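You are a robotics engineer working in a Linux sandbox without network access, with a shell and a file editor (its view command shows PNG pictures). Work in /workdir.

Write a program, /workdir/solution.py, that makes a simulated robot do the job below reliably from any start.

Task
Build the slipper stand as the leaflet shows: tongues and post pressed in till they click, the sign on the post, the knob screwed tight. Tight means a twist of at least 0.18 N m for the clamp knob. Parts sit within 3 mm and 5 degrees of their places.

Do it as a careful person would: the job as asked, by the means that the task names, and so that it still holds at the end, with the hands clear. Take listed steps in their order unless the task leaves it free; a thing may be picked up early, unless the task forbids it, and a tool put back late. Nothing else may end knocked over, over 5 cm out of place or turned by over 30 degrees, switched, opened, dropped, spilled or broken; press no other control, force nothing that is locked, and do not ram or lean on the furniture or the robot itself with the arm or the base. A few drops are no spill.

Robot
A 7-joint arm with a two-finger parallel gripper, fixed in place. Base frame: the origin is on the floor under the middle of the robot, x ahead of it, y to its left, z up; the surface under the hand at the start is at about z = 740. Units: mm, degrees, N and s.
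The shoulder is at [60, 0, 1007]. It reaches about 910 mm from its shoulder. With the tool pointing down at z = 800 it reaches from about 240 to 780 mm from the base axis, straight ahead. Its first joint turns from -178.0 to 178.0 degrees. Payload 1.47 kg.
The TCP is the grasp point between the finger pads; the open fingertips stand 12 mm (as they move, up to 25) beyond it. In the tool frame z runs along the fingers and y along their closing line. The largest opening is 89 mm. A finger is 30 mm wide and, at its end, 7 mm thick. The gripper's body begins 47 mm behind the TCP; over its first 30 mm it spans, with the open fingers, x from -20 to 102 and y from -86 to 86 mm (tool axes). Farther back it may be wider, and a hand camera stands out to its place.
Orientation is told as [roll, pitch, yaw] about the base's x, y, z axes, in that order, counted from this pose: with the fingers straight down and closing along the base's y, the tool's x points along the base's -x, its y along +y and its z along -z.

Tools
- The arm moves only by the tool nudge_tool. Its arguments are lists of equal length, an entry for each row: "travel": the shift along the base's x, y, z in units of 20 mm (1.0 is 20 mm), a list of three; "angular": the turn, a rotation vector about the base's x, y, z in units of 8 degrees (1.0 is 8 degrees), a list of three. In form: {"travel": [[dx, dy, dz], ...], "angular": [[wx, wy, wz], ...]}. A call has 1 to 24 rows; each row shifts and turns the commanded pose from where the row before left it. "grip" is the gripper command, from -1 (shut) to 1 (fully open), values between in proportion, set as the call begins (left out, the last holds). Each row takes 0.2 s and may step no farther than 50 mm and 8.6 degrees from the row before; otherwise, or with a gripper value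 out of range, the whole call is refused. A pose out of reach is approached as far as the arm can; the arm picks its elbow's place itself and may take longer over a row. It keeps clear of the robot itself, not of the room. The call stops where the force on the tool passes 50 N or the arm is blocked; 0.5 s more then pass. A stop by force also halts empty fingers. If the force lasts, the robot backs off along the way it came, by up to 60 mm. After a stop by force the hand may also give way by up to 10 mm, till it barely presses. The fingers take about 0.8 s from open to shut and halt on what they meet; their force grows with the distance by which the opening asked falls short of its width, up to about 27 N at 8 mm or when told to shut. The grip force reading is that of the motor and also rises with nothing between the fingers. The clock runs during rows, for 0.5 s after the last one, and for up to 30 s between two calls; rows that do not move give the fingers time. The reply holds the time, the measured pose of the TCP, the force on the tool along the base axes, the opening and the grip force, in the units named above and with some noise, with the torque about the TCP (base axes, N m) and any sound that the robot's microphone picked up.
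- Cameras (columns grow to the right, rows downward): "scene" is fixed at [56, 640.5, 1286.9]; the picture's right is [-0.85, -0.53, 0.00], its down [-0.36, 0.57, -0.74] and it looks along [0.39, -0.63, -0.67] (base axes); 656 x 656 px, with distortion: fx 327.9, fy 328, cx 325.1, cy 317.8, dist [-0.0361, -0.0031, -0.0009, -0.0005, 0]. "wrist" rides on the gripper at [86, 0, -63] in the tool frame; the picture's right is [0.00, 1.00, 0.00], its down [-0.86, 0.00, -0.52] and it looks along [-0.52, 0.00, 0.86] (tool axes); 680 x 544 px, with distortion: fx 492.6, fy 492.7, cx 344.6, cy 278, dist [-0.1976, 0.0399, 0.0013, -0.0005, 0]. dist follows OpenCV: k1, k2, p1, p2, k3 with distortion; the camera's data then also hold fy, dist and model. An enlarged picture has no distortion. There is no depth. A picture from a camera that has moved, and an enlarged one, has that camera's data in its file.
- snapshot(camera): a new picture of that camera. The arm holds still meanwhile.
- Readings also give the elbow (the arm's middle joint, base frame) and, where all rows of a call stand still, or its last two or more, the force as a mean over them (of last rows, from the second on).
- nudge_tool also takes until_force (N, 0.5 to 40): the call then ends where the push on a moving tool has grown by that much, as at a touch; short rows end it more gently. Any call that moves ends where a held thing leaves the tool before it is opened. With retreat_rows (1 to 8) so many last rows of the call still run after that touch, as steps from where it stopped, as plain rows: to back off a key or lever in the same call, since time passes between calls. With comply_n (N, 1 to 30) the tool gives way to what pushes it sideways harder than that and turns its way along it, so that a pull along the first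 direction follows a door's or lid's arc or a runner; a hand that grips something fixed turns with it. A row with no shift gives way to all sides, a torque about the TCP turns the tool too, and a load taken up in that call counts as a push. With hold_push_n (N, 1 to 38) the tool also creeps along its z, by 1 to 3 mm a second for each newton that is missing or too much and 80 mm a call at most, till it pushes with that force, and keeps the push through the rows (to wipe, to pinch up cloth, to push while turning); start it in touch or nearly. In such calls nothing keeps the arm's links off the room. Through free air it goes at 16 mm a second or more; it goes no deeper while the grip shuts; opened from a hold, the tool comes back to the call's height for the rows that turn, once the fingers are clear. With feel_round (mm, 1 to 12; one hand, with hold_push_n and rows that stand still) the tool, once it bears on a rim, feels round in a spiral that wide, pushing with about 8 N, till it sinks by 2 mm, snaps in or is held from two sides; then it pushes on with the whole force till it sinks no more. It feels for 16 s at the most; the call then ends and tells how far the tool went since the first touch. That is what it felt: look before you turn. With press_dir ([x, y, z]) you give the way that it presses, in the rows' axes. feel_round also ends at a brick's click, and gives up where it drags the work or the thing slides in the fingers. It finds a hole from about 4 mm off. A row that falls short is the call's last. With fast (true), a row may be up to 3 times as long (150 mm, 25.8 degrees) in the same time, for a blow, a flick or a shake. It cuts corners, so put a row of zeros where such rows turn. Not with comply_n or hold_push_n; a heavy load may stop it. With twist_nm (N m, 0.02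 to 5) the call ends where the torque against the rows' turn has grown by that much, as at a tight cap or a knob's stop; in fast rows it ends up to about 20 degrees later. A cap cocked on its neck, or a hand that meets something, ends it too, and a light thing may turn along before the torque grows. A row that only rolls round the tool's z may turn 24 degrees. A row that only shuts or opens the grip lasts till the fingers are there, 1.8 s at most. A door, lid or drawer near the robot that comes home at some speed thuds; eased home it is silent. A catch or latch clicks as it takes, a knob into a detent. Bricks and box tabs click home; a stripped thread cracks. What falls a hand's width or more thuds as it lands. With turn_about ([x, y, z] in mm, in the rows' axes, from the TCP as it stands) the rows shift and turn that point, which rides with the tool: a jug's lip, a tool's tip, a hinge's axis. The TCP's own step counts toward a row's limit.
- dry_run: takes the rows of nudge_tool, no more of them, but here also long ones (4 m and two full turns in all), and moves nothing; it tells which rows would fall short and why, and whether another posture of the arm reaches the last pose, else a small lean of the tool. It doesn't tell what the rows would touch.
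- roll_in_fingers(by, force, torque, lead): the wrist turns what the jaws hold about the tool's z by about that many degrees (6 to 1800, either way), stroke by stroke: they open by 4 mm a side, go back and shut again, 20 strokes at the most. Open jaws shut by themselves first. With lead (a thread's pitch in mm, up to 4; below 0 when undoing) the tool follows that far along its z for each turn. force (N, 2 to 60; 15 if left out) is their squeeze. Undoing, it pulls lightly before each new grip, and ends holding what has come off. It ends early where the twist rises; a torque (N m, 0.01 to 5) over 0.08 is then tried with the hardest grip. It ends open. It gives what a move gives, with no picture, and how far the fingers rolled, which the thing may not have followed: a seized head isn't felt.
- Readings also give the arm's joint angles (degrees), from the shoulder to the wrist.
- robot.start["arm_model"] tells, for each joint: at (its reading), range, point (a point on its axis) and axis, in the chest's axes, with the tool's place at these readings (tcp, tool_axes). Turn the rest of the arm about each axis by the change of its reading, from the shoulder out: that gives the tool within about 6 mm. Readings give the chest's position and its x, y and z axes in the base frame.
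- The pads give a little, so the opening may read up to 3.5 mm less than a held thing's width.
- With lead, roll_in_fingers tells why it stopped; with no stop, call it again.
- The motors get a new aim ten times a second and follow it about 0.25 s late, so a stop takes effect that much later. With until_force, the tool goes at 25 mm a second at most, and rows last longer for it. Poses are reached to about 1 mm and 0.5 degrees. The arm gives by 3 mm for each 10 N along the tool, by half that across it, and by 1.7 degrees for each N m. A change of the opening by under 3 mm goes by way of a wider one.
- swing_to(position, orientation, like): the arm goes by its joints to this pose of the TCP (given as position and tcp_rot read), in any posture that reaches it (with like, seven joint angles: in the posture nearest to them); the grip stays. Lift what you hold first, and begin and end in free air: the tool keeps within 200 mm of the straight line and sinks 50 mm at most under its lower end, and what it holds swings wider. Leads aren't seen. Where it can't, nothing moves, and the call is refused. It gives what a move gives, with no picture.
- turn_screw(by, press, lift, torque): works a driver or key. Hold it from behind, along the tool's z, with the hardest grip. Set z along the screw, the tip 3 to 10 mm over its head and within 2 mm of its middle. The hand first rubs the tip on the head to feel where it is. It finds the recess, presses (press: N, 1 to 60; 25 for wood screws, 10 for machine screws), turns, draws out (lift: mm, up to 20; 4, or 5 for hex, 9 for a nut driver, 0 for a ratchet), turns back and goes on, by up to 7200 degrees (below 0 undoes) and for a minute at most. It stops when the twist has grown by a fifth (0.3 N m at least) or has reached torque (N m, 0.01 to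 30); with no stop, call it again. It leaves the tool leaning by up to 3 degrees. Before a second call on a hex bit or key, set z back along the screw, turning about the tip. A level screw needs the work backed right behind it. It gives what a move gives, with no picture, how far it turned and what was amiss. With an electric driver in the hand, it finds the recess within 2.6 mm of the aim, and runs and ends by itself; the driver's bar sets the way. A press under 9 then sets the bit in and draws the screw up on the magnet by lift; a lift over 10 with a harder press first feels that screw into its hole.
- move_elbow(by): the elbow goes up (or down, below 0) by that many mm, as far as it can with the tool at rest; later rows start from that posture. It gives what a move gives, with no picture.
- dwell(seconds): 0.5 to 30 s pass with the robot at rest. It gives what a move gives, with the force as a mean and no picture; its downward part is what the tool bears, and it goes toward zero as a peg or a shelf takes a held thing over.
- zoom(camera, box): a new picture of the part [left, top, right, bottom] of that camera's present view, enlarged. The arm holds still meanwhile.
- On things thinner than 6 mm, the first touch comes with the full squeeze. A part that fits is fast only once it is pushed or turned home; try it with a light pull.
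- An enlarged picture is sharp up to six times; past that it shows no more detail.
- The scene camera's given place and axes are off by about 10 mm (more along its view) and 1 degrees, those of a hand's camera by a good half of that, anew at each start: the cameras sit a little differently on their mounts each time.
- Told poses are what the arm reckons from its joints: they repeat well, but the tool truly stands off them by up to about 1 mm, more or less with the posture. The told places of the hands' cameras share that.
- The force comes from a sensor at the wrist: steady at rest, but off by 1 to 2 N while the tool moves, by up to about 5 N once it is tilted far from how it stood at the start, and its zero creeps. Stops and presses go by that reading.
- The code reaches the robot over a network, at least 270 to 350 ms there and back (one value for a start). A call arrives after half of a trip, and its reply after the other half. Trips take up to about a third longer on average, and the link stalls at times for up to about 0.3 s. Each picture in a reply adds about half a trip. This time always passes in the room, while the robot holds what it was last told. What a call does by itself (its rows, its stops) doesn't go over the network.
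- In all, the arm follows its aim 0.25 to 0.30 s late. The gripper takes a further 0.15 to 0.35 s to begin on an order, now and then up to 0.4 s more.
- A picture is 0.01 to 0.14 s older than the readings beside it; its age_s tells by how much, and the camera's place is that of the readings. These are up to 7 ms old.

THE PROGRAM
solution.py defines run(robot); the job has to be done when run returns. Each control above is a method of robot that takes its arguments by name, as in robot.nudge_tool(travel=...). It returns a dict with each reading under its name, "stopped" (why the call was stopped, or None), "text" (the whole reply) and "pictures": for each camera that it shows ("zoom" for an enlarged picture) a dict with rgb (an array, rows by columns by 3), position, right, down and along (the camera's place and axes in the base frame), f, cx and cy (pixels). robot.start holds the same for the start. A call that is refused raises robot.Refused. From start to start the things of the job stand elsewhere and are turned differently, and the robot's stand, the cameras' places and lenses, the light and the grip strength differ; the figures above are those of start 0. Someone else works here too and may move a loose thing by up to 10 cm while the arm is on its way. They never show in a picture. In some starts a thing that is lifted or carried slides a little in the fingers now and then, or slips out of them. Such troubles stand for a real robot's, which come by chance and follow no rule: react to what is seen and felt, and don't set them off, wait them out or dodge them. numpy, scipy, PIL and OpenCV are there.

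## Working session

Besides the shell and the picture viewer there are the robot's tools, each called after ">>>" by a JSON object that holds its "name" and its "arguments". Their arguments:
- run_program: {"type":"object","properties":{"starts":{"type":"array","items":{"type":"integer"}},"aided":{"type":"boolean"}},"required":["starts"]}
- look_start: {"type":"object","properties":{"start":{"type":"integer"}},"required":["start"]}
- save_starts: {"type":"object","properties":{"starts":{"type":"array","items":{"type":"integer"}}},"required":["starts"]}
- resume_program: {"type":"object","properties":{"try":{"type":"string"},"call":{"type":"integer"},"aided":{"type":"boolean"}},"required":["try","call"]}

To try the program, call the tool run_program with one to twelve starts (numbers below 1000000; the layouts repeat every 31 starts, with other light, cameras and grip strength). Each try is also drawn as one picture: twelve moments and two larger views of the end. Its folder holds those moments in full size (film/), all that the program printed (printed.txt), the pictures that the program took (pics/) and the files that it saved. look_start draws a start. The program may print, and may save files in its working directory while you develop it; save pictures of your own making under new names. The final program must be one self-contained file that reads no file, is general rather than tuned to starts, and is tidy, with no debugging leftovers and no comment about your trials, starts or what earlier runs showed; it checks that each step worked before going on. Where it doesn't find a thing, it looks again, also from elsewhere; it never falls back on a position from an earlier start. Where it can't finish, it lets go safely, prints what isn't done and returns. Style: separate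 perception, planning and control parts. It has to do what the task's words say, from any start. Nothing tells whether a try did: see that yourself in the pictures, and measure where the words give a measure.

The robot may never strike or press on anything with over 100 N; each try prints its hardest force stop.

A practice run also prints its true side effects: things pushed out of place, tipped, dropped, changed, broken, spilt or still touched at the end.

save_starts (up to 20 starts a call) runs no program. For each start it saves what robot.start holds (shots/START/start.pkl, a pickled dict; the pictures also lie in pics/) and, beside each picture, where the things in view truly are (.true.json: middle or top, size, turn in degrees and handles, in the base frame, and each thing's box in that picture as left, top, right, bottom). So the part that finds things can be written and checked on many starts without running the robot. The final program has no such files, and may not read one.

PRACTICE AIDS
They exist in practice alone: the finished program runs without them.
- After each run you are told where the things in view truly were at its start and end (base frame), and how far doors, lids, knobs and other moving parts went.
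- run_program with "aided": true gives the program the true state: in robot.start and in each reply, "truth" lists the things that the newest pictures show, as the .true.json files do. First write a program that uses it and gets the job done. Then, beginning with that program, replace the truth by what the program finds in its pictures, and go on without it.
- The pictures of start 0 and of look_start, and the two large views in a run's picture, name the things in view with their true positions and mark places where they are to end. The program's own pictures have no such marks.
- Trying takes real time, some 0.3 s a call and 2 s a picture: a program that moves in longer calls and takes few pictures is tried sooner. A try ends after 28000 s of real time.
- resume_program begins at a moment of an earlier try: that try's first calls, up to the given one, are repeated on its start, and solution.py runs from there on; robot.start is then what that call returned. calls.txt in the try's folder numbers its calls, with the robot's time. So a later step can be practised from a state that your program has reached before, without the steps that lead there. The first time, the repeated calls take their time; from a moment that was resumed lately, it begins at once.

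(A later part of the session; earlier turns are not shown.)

```bash
cd /workdir; ls; wc -l src/*.py dev/*.py; cat build.sh; cat src/00* 2>/dev/null; cat src/10_models.py
```

```text
build.sh
dev
pics
runs
shots
solution.py
src
start0
   214 src/10_models.py
   382 src/20_perception.py
    83 src/30_world.py
   325 src/40_planning.py
   111 src/50_control.py
   355 src/60_job.py
    47 dev/cal0.py
    24 dev/cam0.py
    22 dev/col.py
    48 dev/exp_common.py
    25 dev/feas.py
    63 dev/hooks.py
    40 dev/kin.py
    34 dev/lib0.py
    24 dev/meas.py
    18 dev/presses.py
     6 dev/run_a.py
    12 dev/run_b.py
    18 dev/run_exp1.py
    18 dev/t_detect.py
    12 dev/tile.py
     6 dev/v.py
    39 dev/viz.py
    15 dev/z.py
  1941 total
#!/bin/bash
cd /workdir; python3 - "$@" <<'PY'
import glob,sys
parts=[open(f).read().strip('\n') for f in sorted(glob.glob('src/*.py'))+sys.argv[1:]]
open('solution.py','w').write('\n\n\n'.join(parts)+'\n')
PY
"""Builds the slipper stand: long tongues, post, short tongues, sign, clamp knob.

Perception  finds the parts by colour in the hand camera's pictures and fits their outlines.
Planning    chooses grips, spots for regripping and clear paths over a height map of the table.
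Control     moves the arm and the fingers.
The job     takes the leaflet's steps in order and checks each one.

Units are mm, degrees and N. A pose is a 4 x 4 matrix in the robot's base frame.
"""
import itertools

import cv2
import numpy as np
from scipy.spatial import ConvexHull
from scipy.spatial.transform import Rotation, Slerp


# ======================================================================================
# Geometry and the shapes of the kit
# ======================================================================================

UP = np.array([0.0, 0.0, 1.0])
PAINTS = TABLE, WHITE, WOOD, PINK, BLUE, RED, OTHER, GREY, DARK = range(9)


def make_pose(axes=np.eye(3), origin=(0, 0, 0)):
    pose = np.eye(4)
    pose[:3, :3], pose[:3, 3] = axes, origin
    return pose


def shift(x=0.0, y=0.0, z=0.0):
    return make_pose(origin=(x, y, z))


def turn(axis, angle):
    return make_pose(Rotation.from_euler(axis, angle, degrees=True).as_matrix())


def twist(step, about=np.zeros(3)):
    """The motion that turns by step[3:] (radians) about a point, then shifts by step[:3]."""
    axes = Rotation.from_rotvec(step[3:]).as_matrix()
    return make_pose(axes, about - axes @ about + step[:3])


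def inverse(pose):
    return make_pose(pose[:3, :3].T, -pose[:3, :3].T @ pose[:3, 3])


def transform(pose, points):
    return np.asarray(points, float) @ pose[:3, :3].T + pose[:3, 3]


def unit(vectors):
    return vectors / (np.linalg.norm(vectors, axis=-1, keepdims=True) + 1e-12)


def bearing(vector):
    return np.degrees(np.arctan2(vector[1], vector[0]))


def gap(one, other, point=(0, 0, 0)):
    """How far a point moves, and by what angle, from one pose to another."""
    angle = Rotation.from_matrix(one[:3, :3].T @ other[:3, :3]).magnitude()
    return np.linalg.norm(transform(one, point) - transform(other, point)), np.degrees(angle)


def box(x, y, z):
    """Corners of a box; a side is given as its two ends or as a size centred on zero."""
    sides = [side if np.ndim(side) else (-side / 2, side / 2) for side in (x, y, z)]
    return np.array(list(itertools.product(*sides)), float)


def prism(radius, z, sides):
    angles = (np.arange(sides) + 0.5) * 2 * np.pi / sides
    return np.array([[radius * np.cos(a), radius * np.sin(a), h] for a in angles for h in z])


def spread(start, end, spacing):
    """Evenly spaced points along a line, clear of its ends."""
    count = max(1, int(np.linalg.norm(end - start) / spacing))
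    return start + np.outer((np.arange(count) + 0.5) / count, end - start)


class Solid:
    """A convex piece with points along its edges and the two face normals at each."""

    def __init__(self, corners, paints=(), bevel=0.0, spacing=3.0):
        self.corners, self.paints, self.bevel = corners, paints, bevel
        hull = ConvexHull(corners)
        self.planes = np.unique(hull.equations.round(6), axis=0)
        rows = []
        for face, neighbours in enumerate(hull.neighbors):
            for other in neighbours[neighbours > face]:
                normals = hull.equations[[face, other], :3]
                if normals[0] @ normals[1] < 0.9999:
                    start, end = corners[np.intersect1d(hull.simplices[face], hull.simplices[other])]
                    rows += [[point, unit(end - start), *normals] for point in spread(start, end, spacing)]
        self.edges = np.array(rows)

    def outline(self, eye):
        """Points of the silhouette as seen from eye, with their outward normals."""
        point, along, left, right = self.edges.transpose(1, 0, 2)
        sight = eye - point
        keep = (sight * left).sum(1) * (sight * right).sum(1) < 0
        corner = ((left + right) / (1 + (left * right).sum(1))[:, None])[keep]
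        out = unit(np.cross(along[keep], sight[keep]))
        jut = (out * corner).sum(1, keepdims=True)
        out = out * np.sign(jut)
        return point[keep] - self.bevel * (np.abs(jut) - 1) * out, along[keep], out

    def hides(self, eye, points, margin):
        """Which points lie behind or inside this piece, grown by margin."""
        at_eye = self.planes[:, :3] @ eye + self.planes[:, 3] - margin
        slope = (points - eye) @ self.planes[:, :3].T
        crossing = -at_eye / np.where(np.abs(slope) < 1e-9, 1e-9, slope)
        enters = np.where(slope < 0, crossing, 0).max(1)
        leaves = np.where(slope >= 0, crossing, 1).min(1)
        return enters < np.minimum(leaves, 1)


class Mark:
    """A rectangle on a face that looks along +z or +-y: a socket's mouth or a label."""

    def __init__(self, centre, size, normal, paints):
        self.paints, self.normal = paints, np.array(normal, float)
        first = np.array([1.0, 0.0, 0.0])
        second = np.cross(self.normal, first)
        self.corners = np.array([np.add(centre, a * first * size[0] / 2 + b * second * size[1] / 2)
                                 for a, b in ((-1, -1), (1, -1), (1, 1), (-1, 1))])
        rows = []
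        for start, end in zip(self.corners, np.roll(self.corners, -1, axis=0)):
            along = unit(end - start)
            rows += [[point, along, np.cross(along, self.normal)]
                     for point in spread(start + along, end - along, 2.0 if max(size) < 50 else 4.0)]
        self.edges = np.array(rows)

    def outline(self, eye):
        sight = unit(eye - self.corners.mean(0))
        return self.edges[:len(self.edges) if sight @ self.normal > 0.2 else 0].transpose(1, 0, 2)


class Shape:
    """A part. Its x runs across it and its z points up once it is mounted."""

    def __init__(self, name, solids, marks=(), rests=()):
        self.name, self.solids, self.marks = name, solids, marks
        self.paints = solids[0].paints
        self.corners = np.vstack([solid.corners for solid in solids])
        self.size = np.ptp(self.corners, axis=0)
        self.middle = self.corners.min(0) + self.size / 2
        self.skin = np.vstack([self.corners] + [solid.edges[::3, 0] for solid in solids])
        self.rests = rests


def tongue_shape(name, paint, length, width, tenon):
    radius, foot = width / 2, tenon / 2 + 4
    half = [(foot, TENON), (radius, TENON + 0.55 * (length - TENON))]
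    half += [(radius * np.cos(a), length - radius + radius * np.sin(a)) for a in np.radians(range(0, 91, 15))]
    blade = np.unique(np.round([[side * x, y, z] for x, z in half for side in (-1, 1) for y in (-6, 6)], 6), axis=0)
    solids = [Solid(blade, (paint,), 1.2), Solid(box(tenon, 12, (0, TENON)), (WOOD,), 1.2, 2.0)]
    return Shape(name, solids, rests=(FLAT, ON_EDGE))


TENON = 16.0
UPRIGHT, INVERTED, FLAT = np.eye(4), turn('x', 180), turn('x', -90)
ON_EDGE = turn('y', 90)

LONG_SOCKETS = [(-66.0, 42.0), (66.0, 42.0)]
SHORT_SOCKETS = [(-66.0, -42.0), (66.0, -42.0)]
BASE = Shape('base', [Solid(box(240, 150, (-26, 0)), (WOOD, PINK), 1.2, 5.0)], rests=(UPRIGHT,), marks=[
    Mark((0, -64, 0), (200, 14), UP, (PINK,)),
    Mark((0, 0, -0.5), (18.8, 12.8), UP, (DARK,)),
    *[Mark((x, y, -0.5), (30.8, 12.8), UP, (DARK,)) for x, y in LONG_SOCKETS],
    *[Mark((x, y, -0.5), (20.8, 12.8), UP, (DARK,)) for x, y in SHORT_SOCKETS]])
LONG = tongue_shape('long tongue', BLUE, 181.0, 52.0, 30.0)
SHORT = tongue_shape('short tongue', PINK, 131.0, 44.0, 20.0)
POST = Shape('post', rests=(FLAT, ON_EDGE), solids=[
    Solid(box(24, 18, (TENON, 206)), (WOOD,), 1.2),
    Solid(box(18, 12, (0, TENON)), (WOOD,), 1.2, 2.0),
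    Solid(box(14, 10, (206, 239)), (WOOD,), 0.3, 2.0),
    Solid(prism(2.9, (239, 253), 12))])
SIGN = Shape('sign', [Solid(box(110, 24, (0, 36)), (WHITE, GREY, RED, PINK), 1.0)], rests=(UPRIGHT, FLAT, ON_EDGE), marks=[
    Mark((0, 0, 35.5), (15, 11), UP, (DARK,)), Mark((0, 0, 0.5), (15, 11), -UP, (DARK,))])
KNOB = Shape('knob', rests=(UPRIGHT, INVERTED, FLAT), solids=[
    Solid(np.vstack([prism(15.4, (15.5, 26.5), 12), prism(13.9, (14, 28), 12)]), (DARK, GREY), 0.0, 2.0),
    Solid(prism(11.0, (0, 14), 24), (DARK, GREY), 1.2, 2.0)])


# ======================================================================================
# The hand
# ======================================================================================

FULL_OPENING = 88.8
CAMERA_IN_TOOL = make_pose(np.column_stack([[0, 1, 0], [-0.8557, 0, -0.5175], [-0.5175, 0, 0.8557]]), (86, 0, -63))


def fingertip(opening):
    """How far the fingertips stand beyond the TCP: they swing out as they shut."""
    return np.sqrt(55.0 ** 2 - (opening / 2 - 9) ** 2) - 29.9


def finger_boxes(opening):
    """Both fingers, from tip to knuckle, as boxes in the tool frame."""
    steps = [(30, 0, 7, 0, 16), (30, 0, 14, 16, 36), (28, -1, 23, 36, 52), (16, 5, 34, 48, 62), (14, 10, 43, 60, 92)]
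    tip, half = fingertip(opening), opening / 2
    return [box(width, (side * (half + inner), side * (half + outer)), (tip - high, tip - low))
            for side in (-1, 1) for width, inner, outer, low, high in steps]


def palm_boxes():
    """The gripper's body, the box on its back and the camera with its bracket."""
    return [box(44, 100, (-75, -47)), box(60, 108, (-110, -75)), box(78, 108, (-155, -110)),
            box((-60, -30), 42, (-130, -78)), box((72, 112), 32, (-92, -52)), box((35, 85), 14, (-128, -82))]
```

```bash
cd /workdir; cat src/20_perception.py
```

```text
# ======================================================================================
# Perception
# ======================================================================================

# Each paint as (log red/green, log blue/green), counted from the table's own colour.
TINTS = [(TABLE, (0.0, 0.0)), (WHITE, (0.18, 0.03)), (WOOD, (0.36, -0.21)), (WOOD, (0.39, -0.31)),
         (WOOD, (0.55, -0.5)), (PINK, (0.84, 0.3)), (PINK, (0.55, 0.2)), (BLUE, (-0.1, 0.34)), (BLUE, (-0.33, 0.45)),
         (BLUE, (-0.5, 0.5)), (RED, (1.35, 0.05)), (RED, (0.8, -0.05)), (WHITE, (0.11, 0.22)), (OTHER, (-0.35, 0.95)),
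         (OTHER, (0.9, -0.9)), (OTHER, (0.3, -1.0)), (OTHER, (-0.7, -0.3))]

# How far a fit may stray, in mm along and degrees about the axes that it is given.
ON_TABLE = (10, 10, 0.05, 0.02, 0.02, 10)
FREELY = (10, 10, 10, 10, 10, 10)
IN_HAND = (5, 0.5, 5, 1.5, 6, 1.5)


def tint_of(image):
    smooth = cv2.GaussianBlur(image, (0, 0), 1.2) + 2
    return np.log(smooth[..., [0, 2]] / smooth[..., 1:2]), smooth.mean(2)


def sample(image, at, how=cv2.INTER_LINEAR):
    at = at.astype(np.float32)
    return cv2.remap(image, at[..., 0], at[..., 1], how)


def disc(radius):
    size = 2 * int(round(radius)) + 1
    return cv2.getStructuringElement(cv2.MORPH_ELLIPSE, (size, size))


class Camera:
    """What is learnt about the hand camera in this run: its true seat and the table's colour."""

    def __init__(self):
        self.mount = np.eye(4)
        self.table_tint = None

    def learn_colours(self, pictures):
        tints = np.vstack([tint_of(p['rgb'].astype(np.float32))[0][::3, ::3].reshape(-1, 2) for p in pictures])
        counts, reds, blues = np.histogram2d(*tints.T, bins=80, range=[[-0.8, 0.8]] * 2)
        red, blue = np.unravel_index(cv2.GaussianBlur(counts, (0, 0), 1).argmax(), counts.shape)
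        near = np.linalg.norm(tints - (reds[red] + 0.01, blues[blue] + 0.01), axis=1) < 0.08
        self.table_tint = np.median(tints[near], axis=0).astype(np.float32)


class View:
    """A picture without its distortion, each pixel labelled with its paint."""

    def __init__(self, camera, picture, tool, opening):
        self.camera, self.tool, self.opening = camera, tool, opening
        axes = np.column_stack([picture['right'], picture['down'], picture['along']])
        self.told = make_pose(Rotation.from_matrix(axes).as_matrix(), picture['position'])
        self.focal = picture['f']
        self._undistort(picture)
        self._label()
        self.mask_fingers()

    def mask_fingers(self):
        fingers = self.mask([transform(self.tool, corners) for corners in finger_boxes(self.opening)])
        margin = 45 if np.allclose(self.camera.mount, np.eye(4)) else 7
        self.usable = self.inside & (cv2.dilate(fingers.astype(np.uint8), disc(margin)) == 0)

    def _undistort(self, picture):
        height, width = picture['rgb'].shape[:2]
        lens = np.array([[picture['f'], 0, picture['cx']], [0, picture.get('fy', picture['f']), picture['cy']], [0, 0, 1]])
        self.centre = np.array([picture['cx'] + 70, picture['cy'] + 50])
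        ideal = np.array([[self.focal, 0, self.centre[0]], [0, self.focal, self.centre[1]], [0, 0, 1]])
        dist = np.array(picture.get('dist', np.zeros(5)), float)
        x, y = cv2.initUndistortRectifyMap(lens, dist, None, ideal, (width + 140, height + 100), cv2.CV_32FC1)
        self.image = cv2.remap(picture['rgb'], x, y, cv2.INTER_CUBIC, borderMode=cv2.BORDER_REPLICATE).astype(np.float32)
        self.inside = (x > 2) & (x < width - 3) & (y > 2) & (y < height - 3)

    def _label(self):
        tint, light = tint_of(self.image)
        tint -= self.camera.table_tint
        distances = np.array([(tint[..., 0] - a) ** 2 + (tint[..., 1] - b) ** 2 for _, (a, b) in TINTS])
        self.labels = np.array([paint for paint, _ in TINTS], np.uint8)[distances.argmin(0)]
        table = light[(self.labels == TABLE) & self.inside]
        self.level = np.percentile(table if len(table) > 5000 else light[self.inside], 60)
        limit = np.array([0.33, 0.48, 0.38, 0.25, 0.2, 0.15, 0.4])[self.labels]
        self.labels[(self.labels == WHITE) & (light < 0.9 * self.level)] = GREY
        self.labels[light < limit * self.level] = DARK

    @property
    def pose(self):
        return self.told @ self.camera.mount

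    @property
    def eye(self):
        return self.pose[:3, 3]

    def project(self, points):
        """Pixels of points, and their depths."""
        seen = transform(inverse(self.pose), points)
        depth = np.maximum(seen[..., 2], 1.0)
        return self.focal * seen[..., :2] / depth[..., None] + self.centre, depth

    def on_level(self, pixels, z):
        rays = np.column_stack([(pixels - self.centre) / self.focal, np.ones(len(pixels))]) @ self.pose[:3, :3].T
        return self.eye + rays * ((z - self.eye[2]) / np.minimum(rays[:, 2], -0.05))[:, None]

    def shows(self, points):
        pixels, depth = self.project(points)
        return (sample(self.usable.view(np.uint8), pixels[None], cv2.INTER_NEAREST)[0] > 0) & (depth > 20)

    def mask(self, hulls):
        """The pixels covered by convex bodies, each given by its corners."""
        canvas = np.zeros(self.labels.shape, np.uint8)
        for corners in hulls:
            pixels, depth = self.project(corners)
            if (depth > 10).sum() > 2:
                outline = cv2.convexHull((np.clip(pixels[depth > 10], -2e4, 2e4) * 8).astype(np.int32))
                cv2.fillConvexPoly(canvas, outline, 1, shift=3)
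        return canvas > 0

    def cover(self, things, margin=0):
        """The pixels covered by (shape, pose) pairs, grown by margin pixels."""
        mask = self.mask([transform(pose, solid.corners) for shape, pose in things for solid in shape.solids])
        return cv2.dilate(mask.astype(np.uint8), disc(margin)) > 0


class Edges:
    """A shape's visible outline in one view, matched to the nearest likely edges of the picture."""

    def __init__(self, view, shape, pose, others, reach):
        self.view = view
        self._visible_outline(shape, pose, others)
        if len(self.points):
            self._search(reach)
        else:
            self.offset = self.scale = self.found = np.zeros(0)

    def _visible_outline(self, shape, pose, others):
        eye = transform(inverse(pose), self.view.eye)
        rows, paints, self.total = [], [], 0
        for piece in [*shape.solids, *shape.marks]:
            if not piece.paints:
                continue
            point, along, out = piece.outline(eye)
            keep = np.ones(len(point), bool)
            if piece in shape.solids:
                for solid in shape.solids:
                    if solid is not piece:
                        beyond = 40 * unit(point - eye) * (shape is KNOB)
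                        keep &= ~solid.hides(eye, point + 0.5 * out + beyond, 0.3)
            self.total += keep.sum()
            rows.append(np.stack([point, point + along, point + out], axis=1)[keep])
            paints.append(np.tile(np.isin(PAINTS, piece.paints), (keep.sum(), 1)))
        rows, paints = transform(pose, np.vstack(rows)), np.vstack(paints)
        keep = self.view.shows(rows[:, 0]) if len(rows) else np.zeros(0, bool)
        for other, place in others:
            back = inverse(place)
            for solid in other.solids:
                keep &= ~solid.hides(transform(back, self.view.eye), transform(back, rows[:, 0]), 1.5)
        pixels, depth = self.view.project(rows[keep])
        self.points, self.paints, self.pixels = rows[keep, 0], paints[keep], pixels[:, 0]
        self.scale = self.view.focal / depth[:, 0]
        self.tangent = unit(pixels[:, 1] - pixels[:, 0])
        normal = self.tangent[:, ::-1] * (1, -1)
        self.normal = normal * np.sign(((pixels[:, 2] - pixels[:, 0]) * normal).sum(1, keepdims=True))

    def _search(self, reach):
        """Along each normal, the sharpest step that has the piece's paint on its inner side."""
        limit = np.maximum(reach * self.scale, 2.0)
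        half = int(2 * min(limit.max(), 70)) + 7
        steps = np.arange(-half, half + 1) / 2
        line = self.pixels[:, None] + self.normal[:, None] * steps[:, None]
        colour = sum(sample(self.view.image, line + self.tangent[:, None] * side) for side in (-2, -1, 0, 1, 2)) / 5
        contrast = np.linalg.norm(colour[:, 8:-4] - colour[:, 4:-8], axis=2) / self.view.level
        rows = np.arange(len(line))
        painted = self.paints[rows[:, None], sample(self.view.labels, line, cv2.INTER_NEAREST)].astype(float)
        usable = sample(self.view.usable.view(np.uint8), line, cv2.INTER_NEAREST) > 0
        inside, outside = (painted[:, :-12] + painted[:, 2:-10]) / 2, (painted[:, 12:] + painted[:, 10:-2]) / 2
        steps = steps[6:-6]
        merit = np.sqrt(contrast) * (0.2 + inside * (1 - 0.7 * outside)) * np.exp(-0.5 * (steps / limit[:, None]) ** 2)
        peak = (contrast[:, 1:-1] >= contrast[:, 2:]) & (contrast[:, 1:-1] > contrast[:, :-2])
        merit = (merit * usable[:, 6:-6] * (np.abs(steps) <= limit[:, None]))[:, 1:-1] * peak
        best = merit.argmax(1) + 1
        before, top, after = (contrast[rows, best + k] for k in (-1, 0, 1))
        self.offset = steps[best] + 0.25 * np.clip((after - before) / (2 * top - before - after + 1e-9), -1, 1)
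        self.found = (merit.max(1) > 0) * np.clip((top - 0.04) / 0.08, 0, 1)

    def gradient(self):
        """How each offset answers to a shift of its point in the base frame."""
        slant = (self.normal * (self.pixels - self.view.centre)).sum(1, keepdims=True) / self.view.focal
        return np.hstack([self.normal, -slant]) * self.scale[:, None] @ self.view.pose[:3, :3].T

    def jacobian(self, about):
        gradient = self.gradient()
        return np.hstack([gradient, np.cross(self.points - about, gradient)])

    def weights(self, reach):
        """Robust weights, eased because neighbouring points share their errors."""
        width = np.maximum(0.35 * reach * self.scale, 0.7)
        return self.found / (1 + (self.offset / width) ** 2) ** 2 / (0.25 + (0.25 * self.scale) ** 2) / 6

    def agreeing(self):
        return ((np.abs(self.offset) < np.maximum(0.7 * self.scale, 1.2)) * self.found).sum()


class Fit:
    """A pose with how well the pictures bear it out."""

    def __init__(self, pose, edges):
        self.pose = pose
        count = sum(len(e.points) for e in edges)
        self.seen = count / max(1, sum(e.total for e in edges))
        self.agreement = sum(e.agreeing() for e in edges) / max(count, 12)


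def stiffness(freedom, axes):
    both = np.kron(np.eye(2), axes)
    return both @ np.diag(np.r_[freedom[:3], np.radians(freedom[3:])] ** -2.0) @ both.T


def narrowing(reach):
    """Search ranges that shrink from reach down to a millimetre."""
    return np.geomspace(reach, 1.0, 3 + int(2 * np.log2(reach)))


def fit_pose(shape, guess, views, freedom, others=(), reach=5.0, axes=np.eye(3), about=None):
    """Moves a shape from its guessed pose till its outline lies on the edges in the views."""
    about = transform(guess, shape.middle) if about is None else about
    prior, step = stiffness(freedom, axes), np.zeros(6)
    for span in narrowing(reach):
        system, target = prior.copy(), -prior @ step
        for view in views:
            edges = Edges(view, shape, twist(step, about) @ guess, others, span)
            if len(edges.points):
                jacobian = edges.jacobian(about + step[:3])
                weighted = jacobian.T * edges.weights(span)
                system += weighted @ jacobian
                target += weighted @ edges.offset
        step += np.linalg.solve(system, target)
    pose = twist(step, about) @ guess
    return Fit(pose, [Edges(view, shape, pose, others, 1.5) for view in views])


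def calibrate(camera, base, views):
    """Finds the camera's seat on the hand together with the base's pose, from views all round."""
    poses = [fit_pose(BASE, base, [view], (10, 10, 6, 0.5, 0.5, 3), reach=12.0).pose for view in views]
    prior = np.zeros((12, 12))
    prior[:6, :6] = stiffness((20, 20, 3, 0.02, 0.02, 20), np.eye(3))
    prior[6:, 6:] = stiffness((6, 6, 6, 1, 1, 1), np.eye(3))
    in_camera = [inverse(view.pose) @ pose for view, pose in zip(views, poses)]
    step, about = np.zeros(12), base[:3, 3]
    for round_, span in enumerate([3.0, 3.0, 2.0, 1.5, 1.0, 1.0]):
        system, target = prior.copy(), -prior @ step
        pose = twist(step[:6], about) @ base
        for view, seen in zip(views, in_camera):
            matched = view.pose @ seen if round_ < 2 else pose
            edges = Edges(view, BASE, matched, (), span)
            if not len(edges.points):
                continue
            drift = transform(pose @ inverse(matched), edges.points) - edges.points
            on_camera = -edges.jacobian(view.eye) @ np.kron(np.eye(2), view.pose[:3, :3])
            jacobian = np.hstack([edges.jacobian(about), on_camera])
            weighted = jacobian.T * edges.weights(span)
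            system += weighted @ jacobian
            target += weighted @ (edges.offset - (edges.gradient() * drift).sum(1))
        step += np.linalg.solve(system, target)
        camera.mount = twist(step[6:])
    for view in views:
        view.mask_fingers()
    pose = twist(step[:6], about) @ base
    return Fit(pose, [Edges(view, BASE, pose, (), 1.5) for view in views])


def overlap(view, shape, pose, others):
    """How well a shape matches the patch of its paint that it lies on: 1 is perfect."""
    free = view.usable & ~view.cover(others, 2)
    body = view.cover([(shape, pose)])
    painted = np.zeros_like(body)
    for solid in shape.solids:
        painted |= view.mask([transform(pose, solid.corners)]) & np.isin(view.labels, solid.paints or PAINTS[1:])
    for mark in shape.marks:
        painted |= view.mask([transform(pose, mark.corners)]) & (view.labels != TABLE)
    scale = view.focal / np.linalg.norm(transform(pose, shape.middle) - view.eye)
    rim = (cv2.distanceTransform((~body).astype(np.uint8), cv2.DIST_L2, 3) < 6 * scale) & ~body
    spill = rim & np.isin(view.labels, shape.paints)
    return (painted & free).sum() / max(1, ((body | spill) & free).sum())


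def patches(view, paints, others, z):
    """Patches of these paints outside the known things, each as points on the level z and an area."""
    mask = (np.isin(view.labels, paints) & view.usable & ~view.cover(others, 3)).astype(np.uint8)
    mask = cv2.morphologyEx(cv2.morphologyEx(mask, cv2.MORPH_OPEN, disc(1)), cv2.MORPH_CLOSE, disc(2))
    mask = cv2.morphologyEx(mask, cv2.MORPH_OPEN, disc(3))
    for contour in cv2.findContours(mask, cv2.RETR_EXTERNAL, cv2.CHAIN_APPROX_NONE)[0]:
        if len(contour) > 30:
            yield contour[:, 0].astype(float), view.on_level(contour[:, 0].astype(float), z)


def resting(shape, rest, level):
    """The shape in one of its resting poses, its middle over the origin and its length along x."""
    spans = np.ptp(transform(rest, shape.corners), axis=0)
    pose = turn('z', 90 if spans[1] > spans[0] + 5 or (shape is KNOB and rest is FLAT) else 0) @ rest
    middle = transform(pose, shape.middle)
    return shift(-middle[0], -middle[1], level - transform(pose, shape.corners)[:, 2].min()) @ pose


def footprint(points):
    """Centre, length, width and bearing of the least rectangle round some points."""
    centre, (length, width), angle = cv2.minAreaRect(points[:, :2].astype(np.float32))
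    return (np.array(centre), length, width, angle) if length >= width else (np.array(centre), width, length, angle + 90)


def find_base(views, level):
    """A rough pose for the base: where its plan, a wooden board with a pink strip, best matches the views."""
    cell, corner, top = 4.0, np.array([100.0, -800.0]), level + BASE.size[2]
    grid = np.dstack([*(np.indices((230, 400)) * cell + corner[:, None, None]), np.full((230, 400), top)])
    votes = np.zeros((3, 230, 400), np.float32)
    for view in views:
        pixels, depth = view.project(grid)
        seen = sample(np.where(view.usable, view.labels, OTHER).astype(np.uint8) + 1, pixels, cv2.INTER_NEAREST)
        votes += [(seen == paint + 1) & (depth > 20) for paint in (TABLE, WOOD, PINK)]
    table, wood, pink = votes / np.maximum(votes.sum(0), 1)
    around = np.moveaxis(np.indices((85, 85)) - 42, 0, -1) * cell
    best = (0.45, None)
    for heading in range(0, 360, 4):
        x, y = np.moveaxis(around @ turn('z', heading)[:2, :2], -1, 0)
        strip, board = (np.abs(x) < 100) & (np.abs(y + 64) < 7), (np.abs(x) < 120) & (np.abs(y) < 75)
        rim = (np.abs(x) < 135) & (np.abs(y) < 90) & ~board
        match = sum(cv2.filter2D(image, -1, (weight * zone / zone.sum()).astype(np.float32), borderType=cv2.BORDER_CONSTANT)
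                    for image, zone, weight in ((wood - table, board & ~strip, 0.6), (table - wood, rim, 0.25), (pink, strip, 0.25)))
        if match.max() > best[0]:
            place = np.array(np.unravel_index(match.argmax(), match.shape)) * cell + corner
            best = (match.max(), shift(*place, top) @ turn('z', heading))
    return best[1]


def part_guesses(view, shape, others, level):
    """Poses for a part, from patches that look about as large as it would there."""
    for pixels, _ in patches(view, shape.paints, others, level):
        for rest in shape.rests:
            lying = resting(shape, rest, level)
            z = transform(lying, shape.middle)[2]
            centre, length, width, angle = footprint(view.on_level(pixels, z))
            if length > 1.5 * shape.size.max() + 30 or np.hypot(*centre) > 1100:
                continue
            flips = (0, 180) if shape is not KNOB else (0, 15) if rest is not FLAT else range(0, 360, 45)
            for flip in flips:
                pose = shift(*centre) @ turn('z', angle + flip) @ lying
                painted = np.vstack([s.corners for s in shape.solids if s.paints == shape.paints])
                model = footprint(view.on_level(view.project(transform(pose, painted))[0], z))
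                if 0.75 < length / model[1] < 1.25 and 0.6 < width / model[2] < 1.5:
                    yield shift(*(centre - model[0])) @ pose


def in_usual_rest(shape, pose):
    """Whether a part lies or stands the way it is taken for mounting."""
    upward = pose[2, :3] @ shape.rests[0][2, :3]
    return (upward if shape in (SIGN, KNOB) else abs(upward)) > 0.9


def borne_out(fit, shape, view, others):
    """Whether both the edges and the paint of a view speak for a fit."""
    return fit.seen > 0.3 and fit.agreement > 0.5 and overlap(view, shape, fit.pose, others) > 0.65


def detect(views, shape, others, level):
    """All places where the views show this shape resting on the given level, the surest first."""
    poses = []
    for view in views:
        for guess in part_guesses(view, shape, others, level):
            fit = fit_pose(shape, guess, [view], ON_TABLE, others, reach=7.0)
            fresh = all(gap(fit.pose, pose)[0] > 4 or gap(fit.pose, pose)[1] > 20 for pose in poses)
            whole = view.shows(transform(fit.pose, shape.corners)).all()
            if fresh and whole and fit.seen > 0.55 and borne_out(fit, shape, view, others):
                poses.append(fit.pose)
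    rated = []
    for pose in poses:
        showing = [view for view in views if view.shows(transform(pose, shape.corners)).all()]
        fit = fit_pose(shape, pose, showing, ON_TABLE, others, reach=3.0)
        paint = np.mean([overlap(view, shape, fit.pose, others) for view in showing])
        rated.append((paint + 0.5 * fit.agreement + 0.05 * in_usual_rest(shape, fit.pose), fit.pose))
    found = []
    for _, pose in sorted(rated, key=lambda entry: -entry[0]):
        if all(gap(pose, other, shape.middle)[0] > 35 for other in found):
            found.append(pose)
    return found
```

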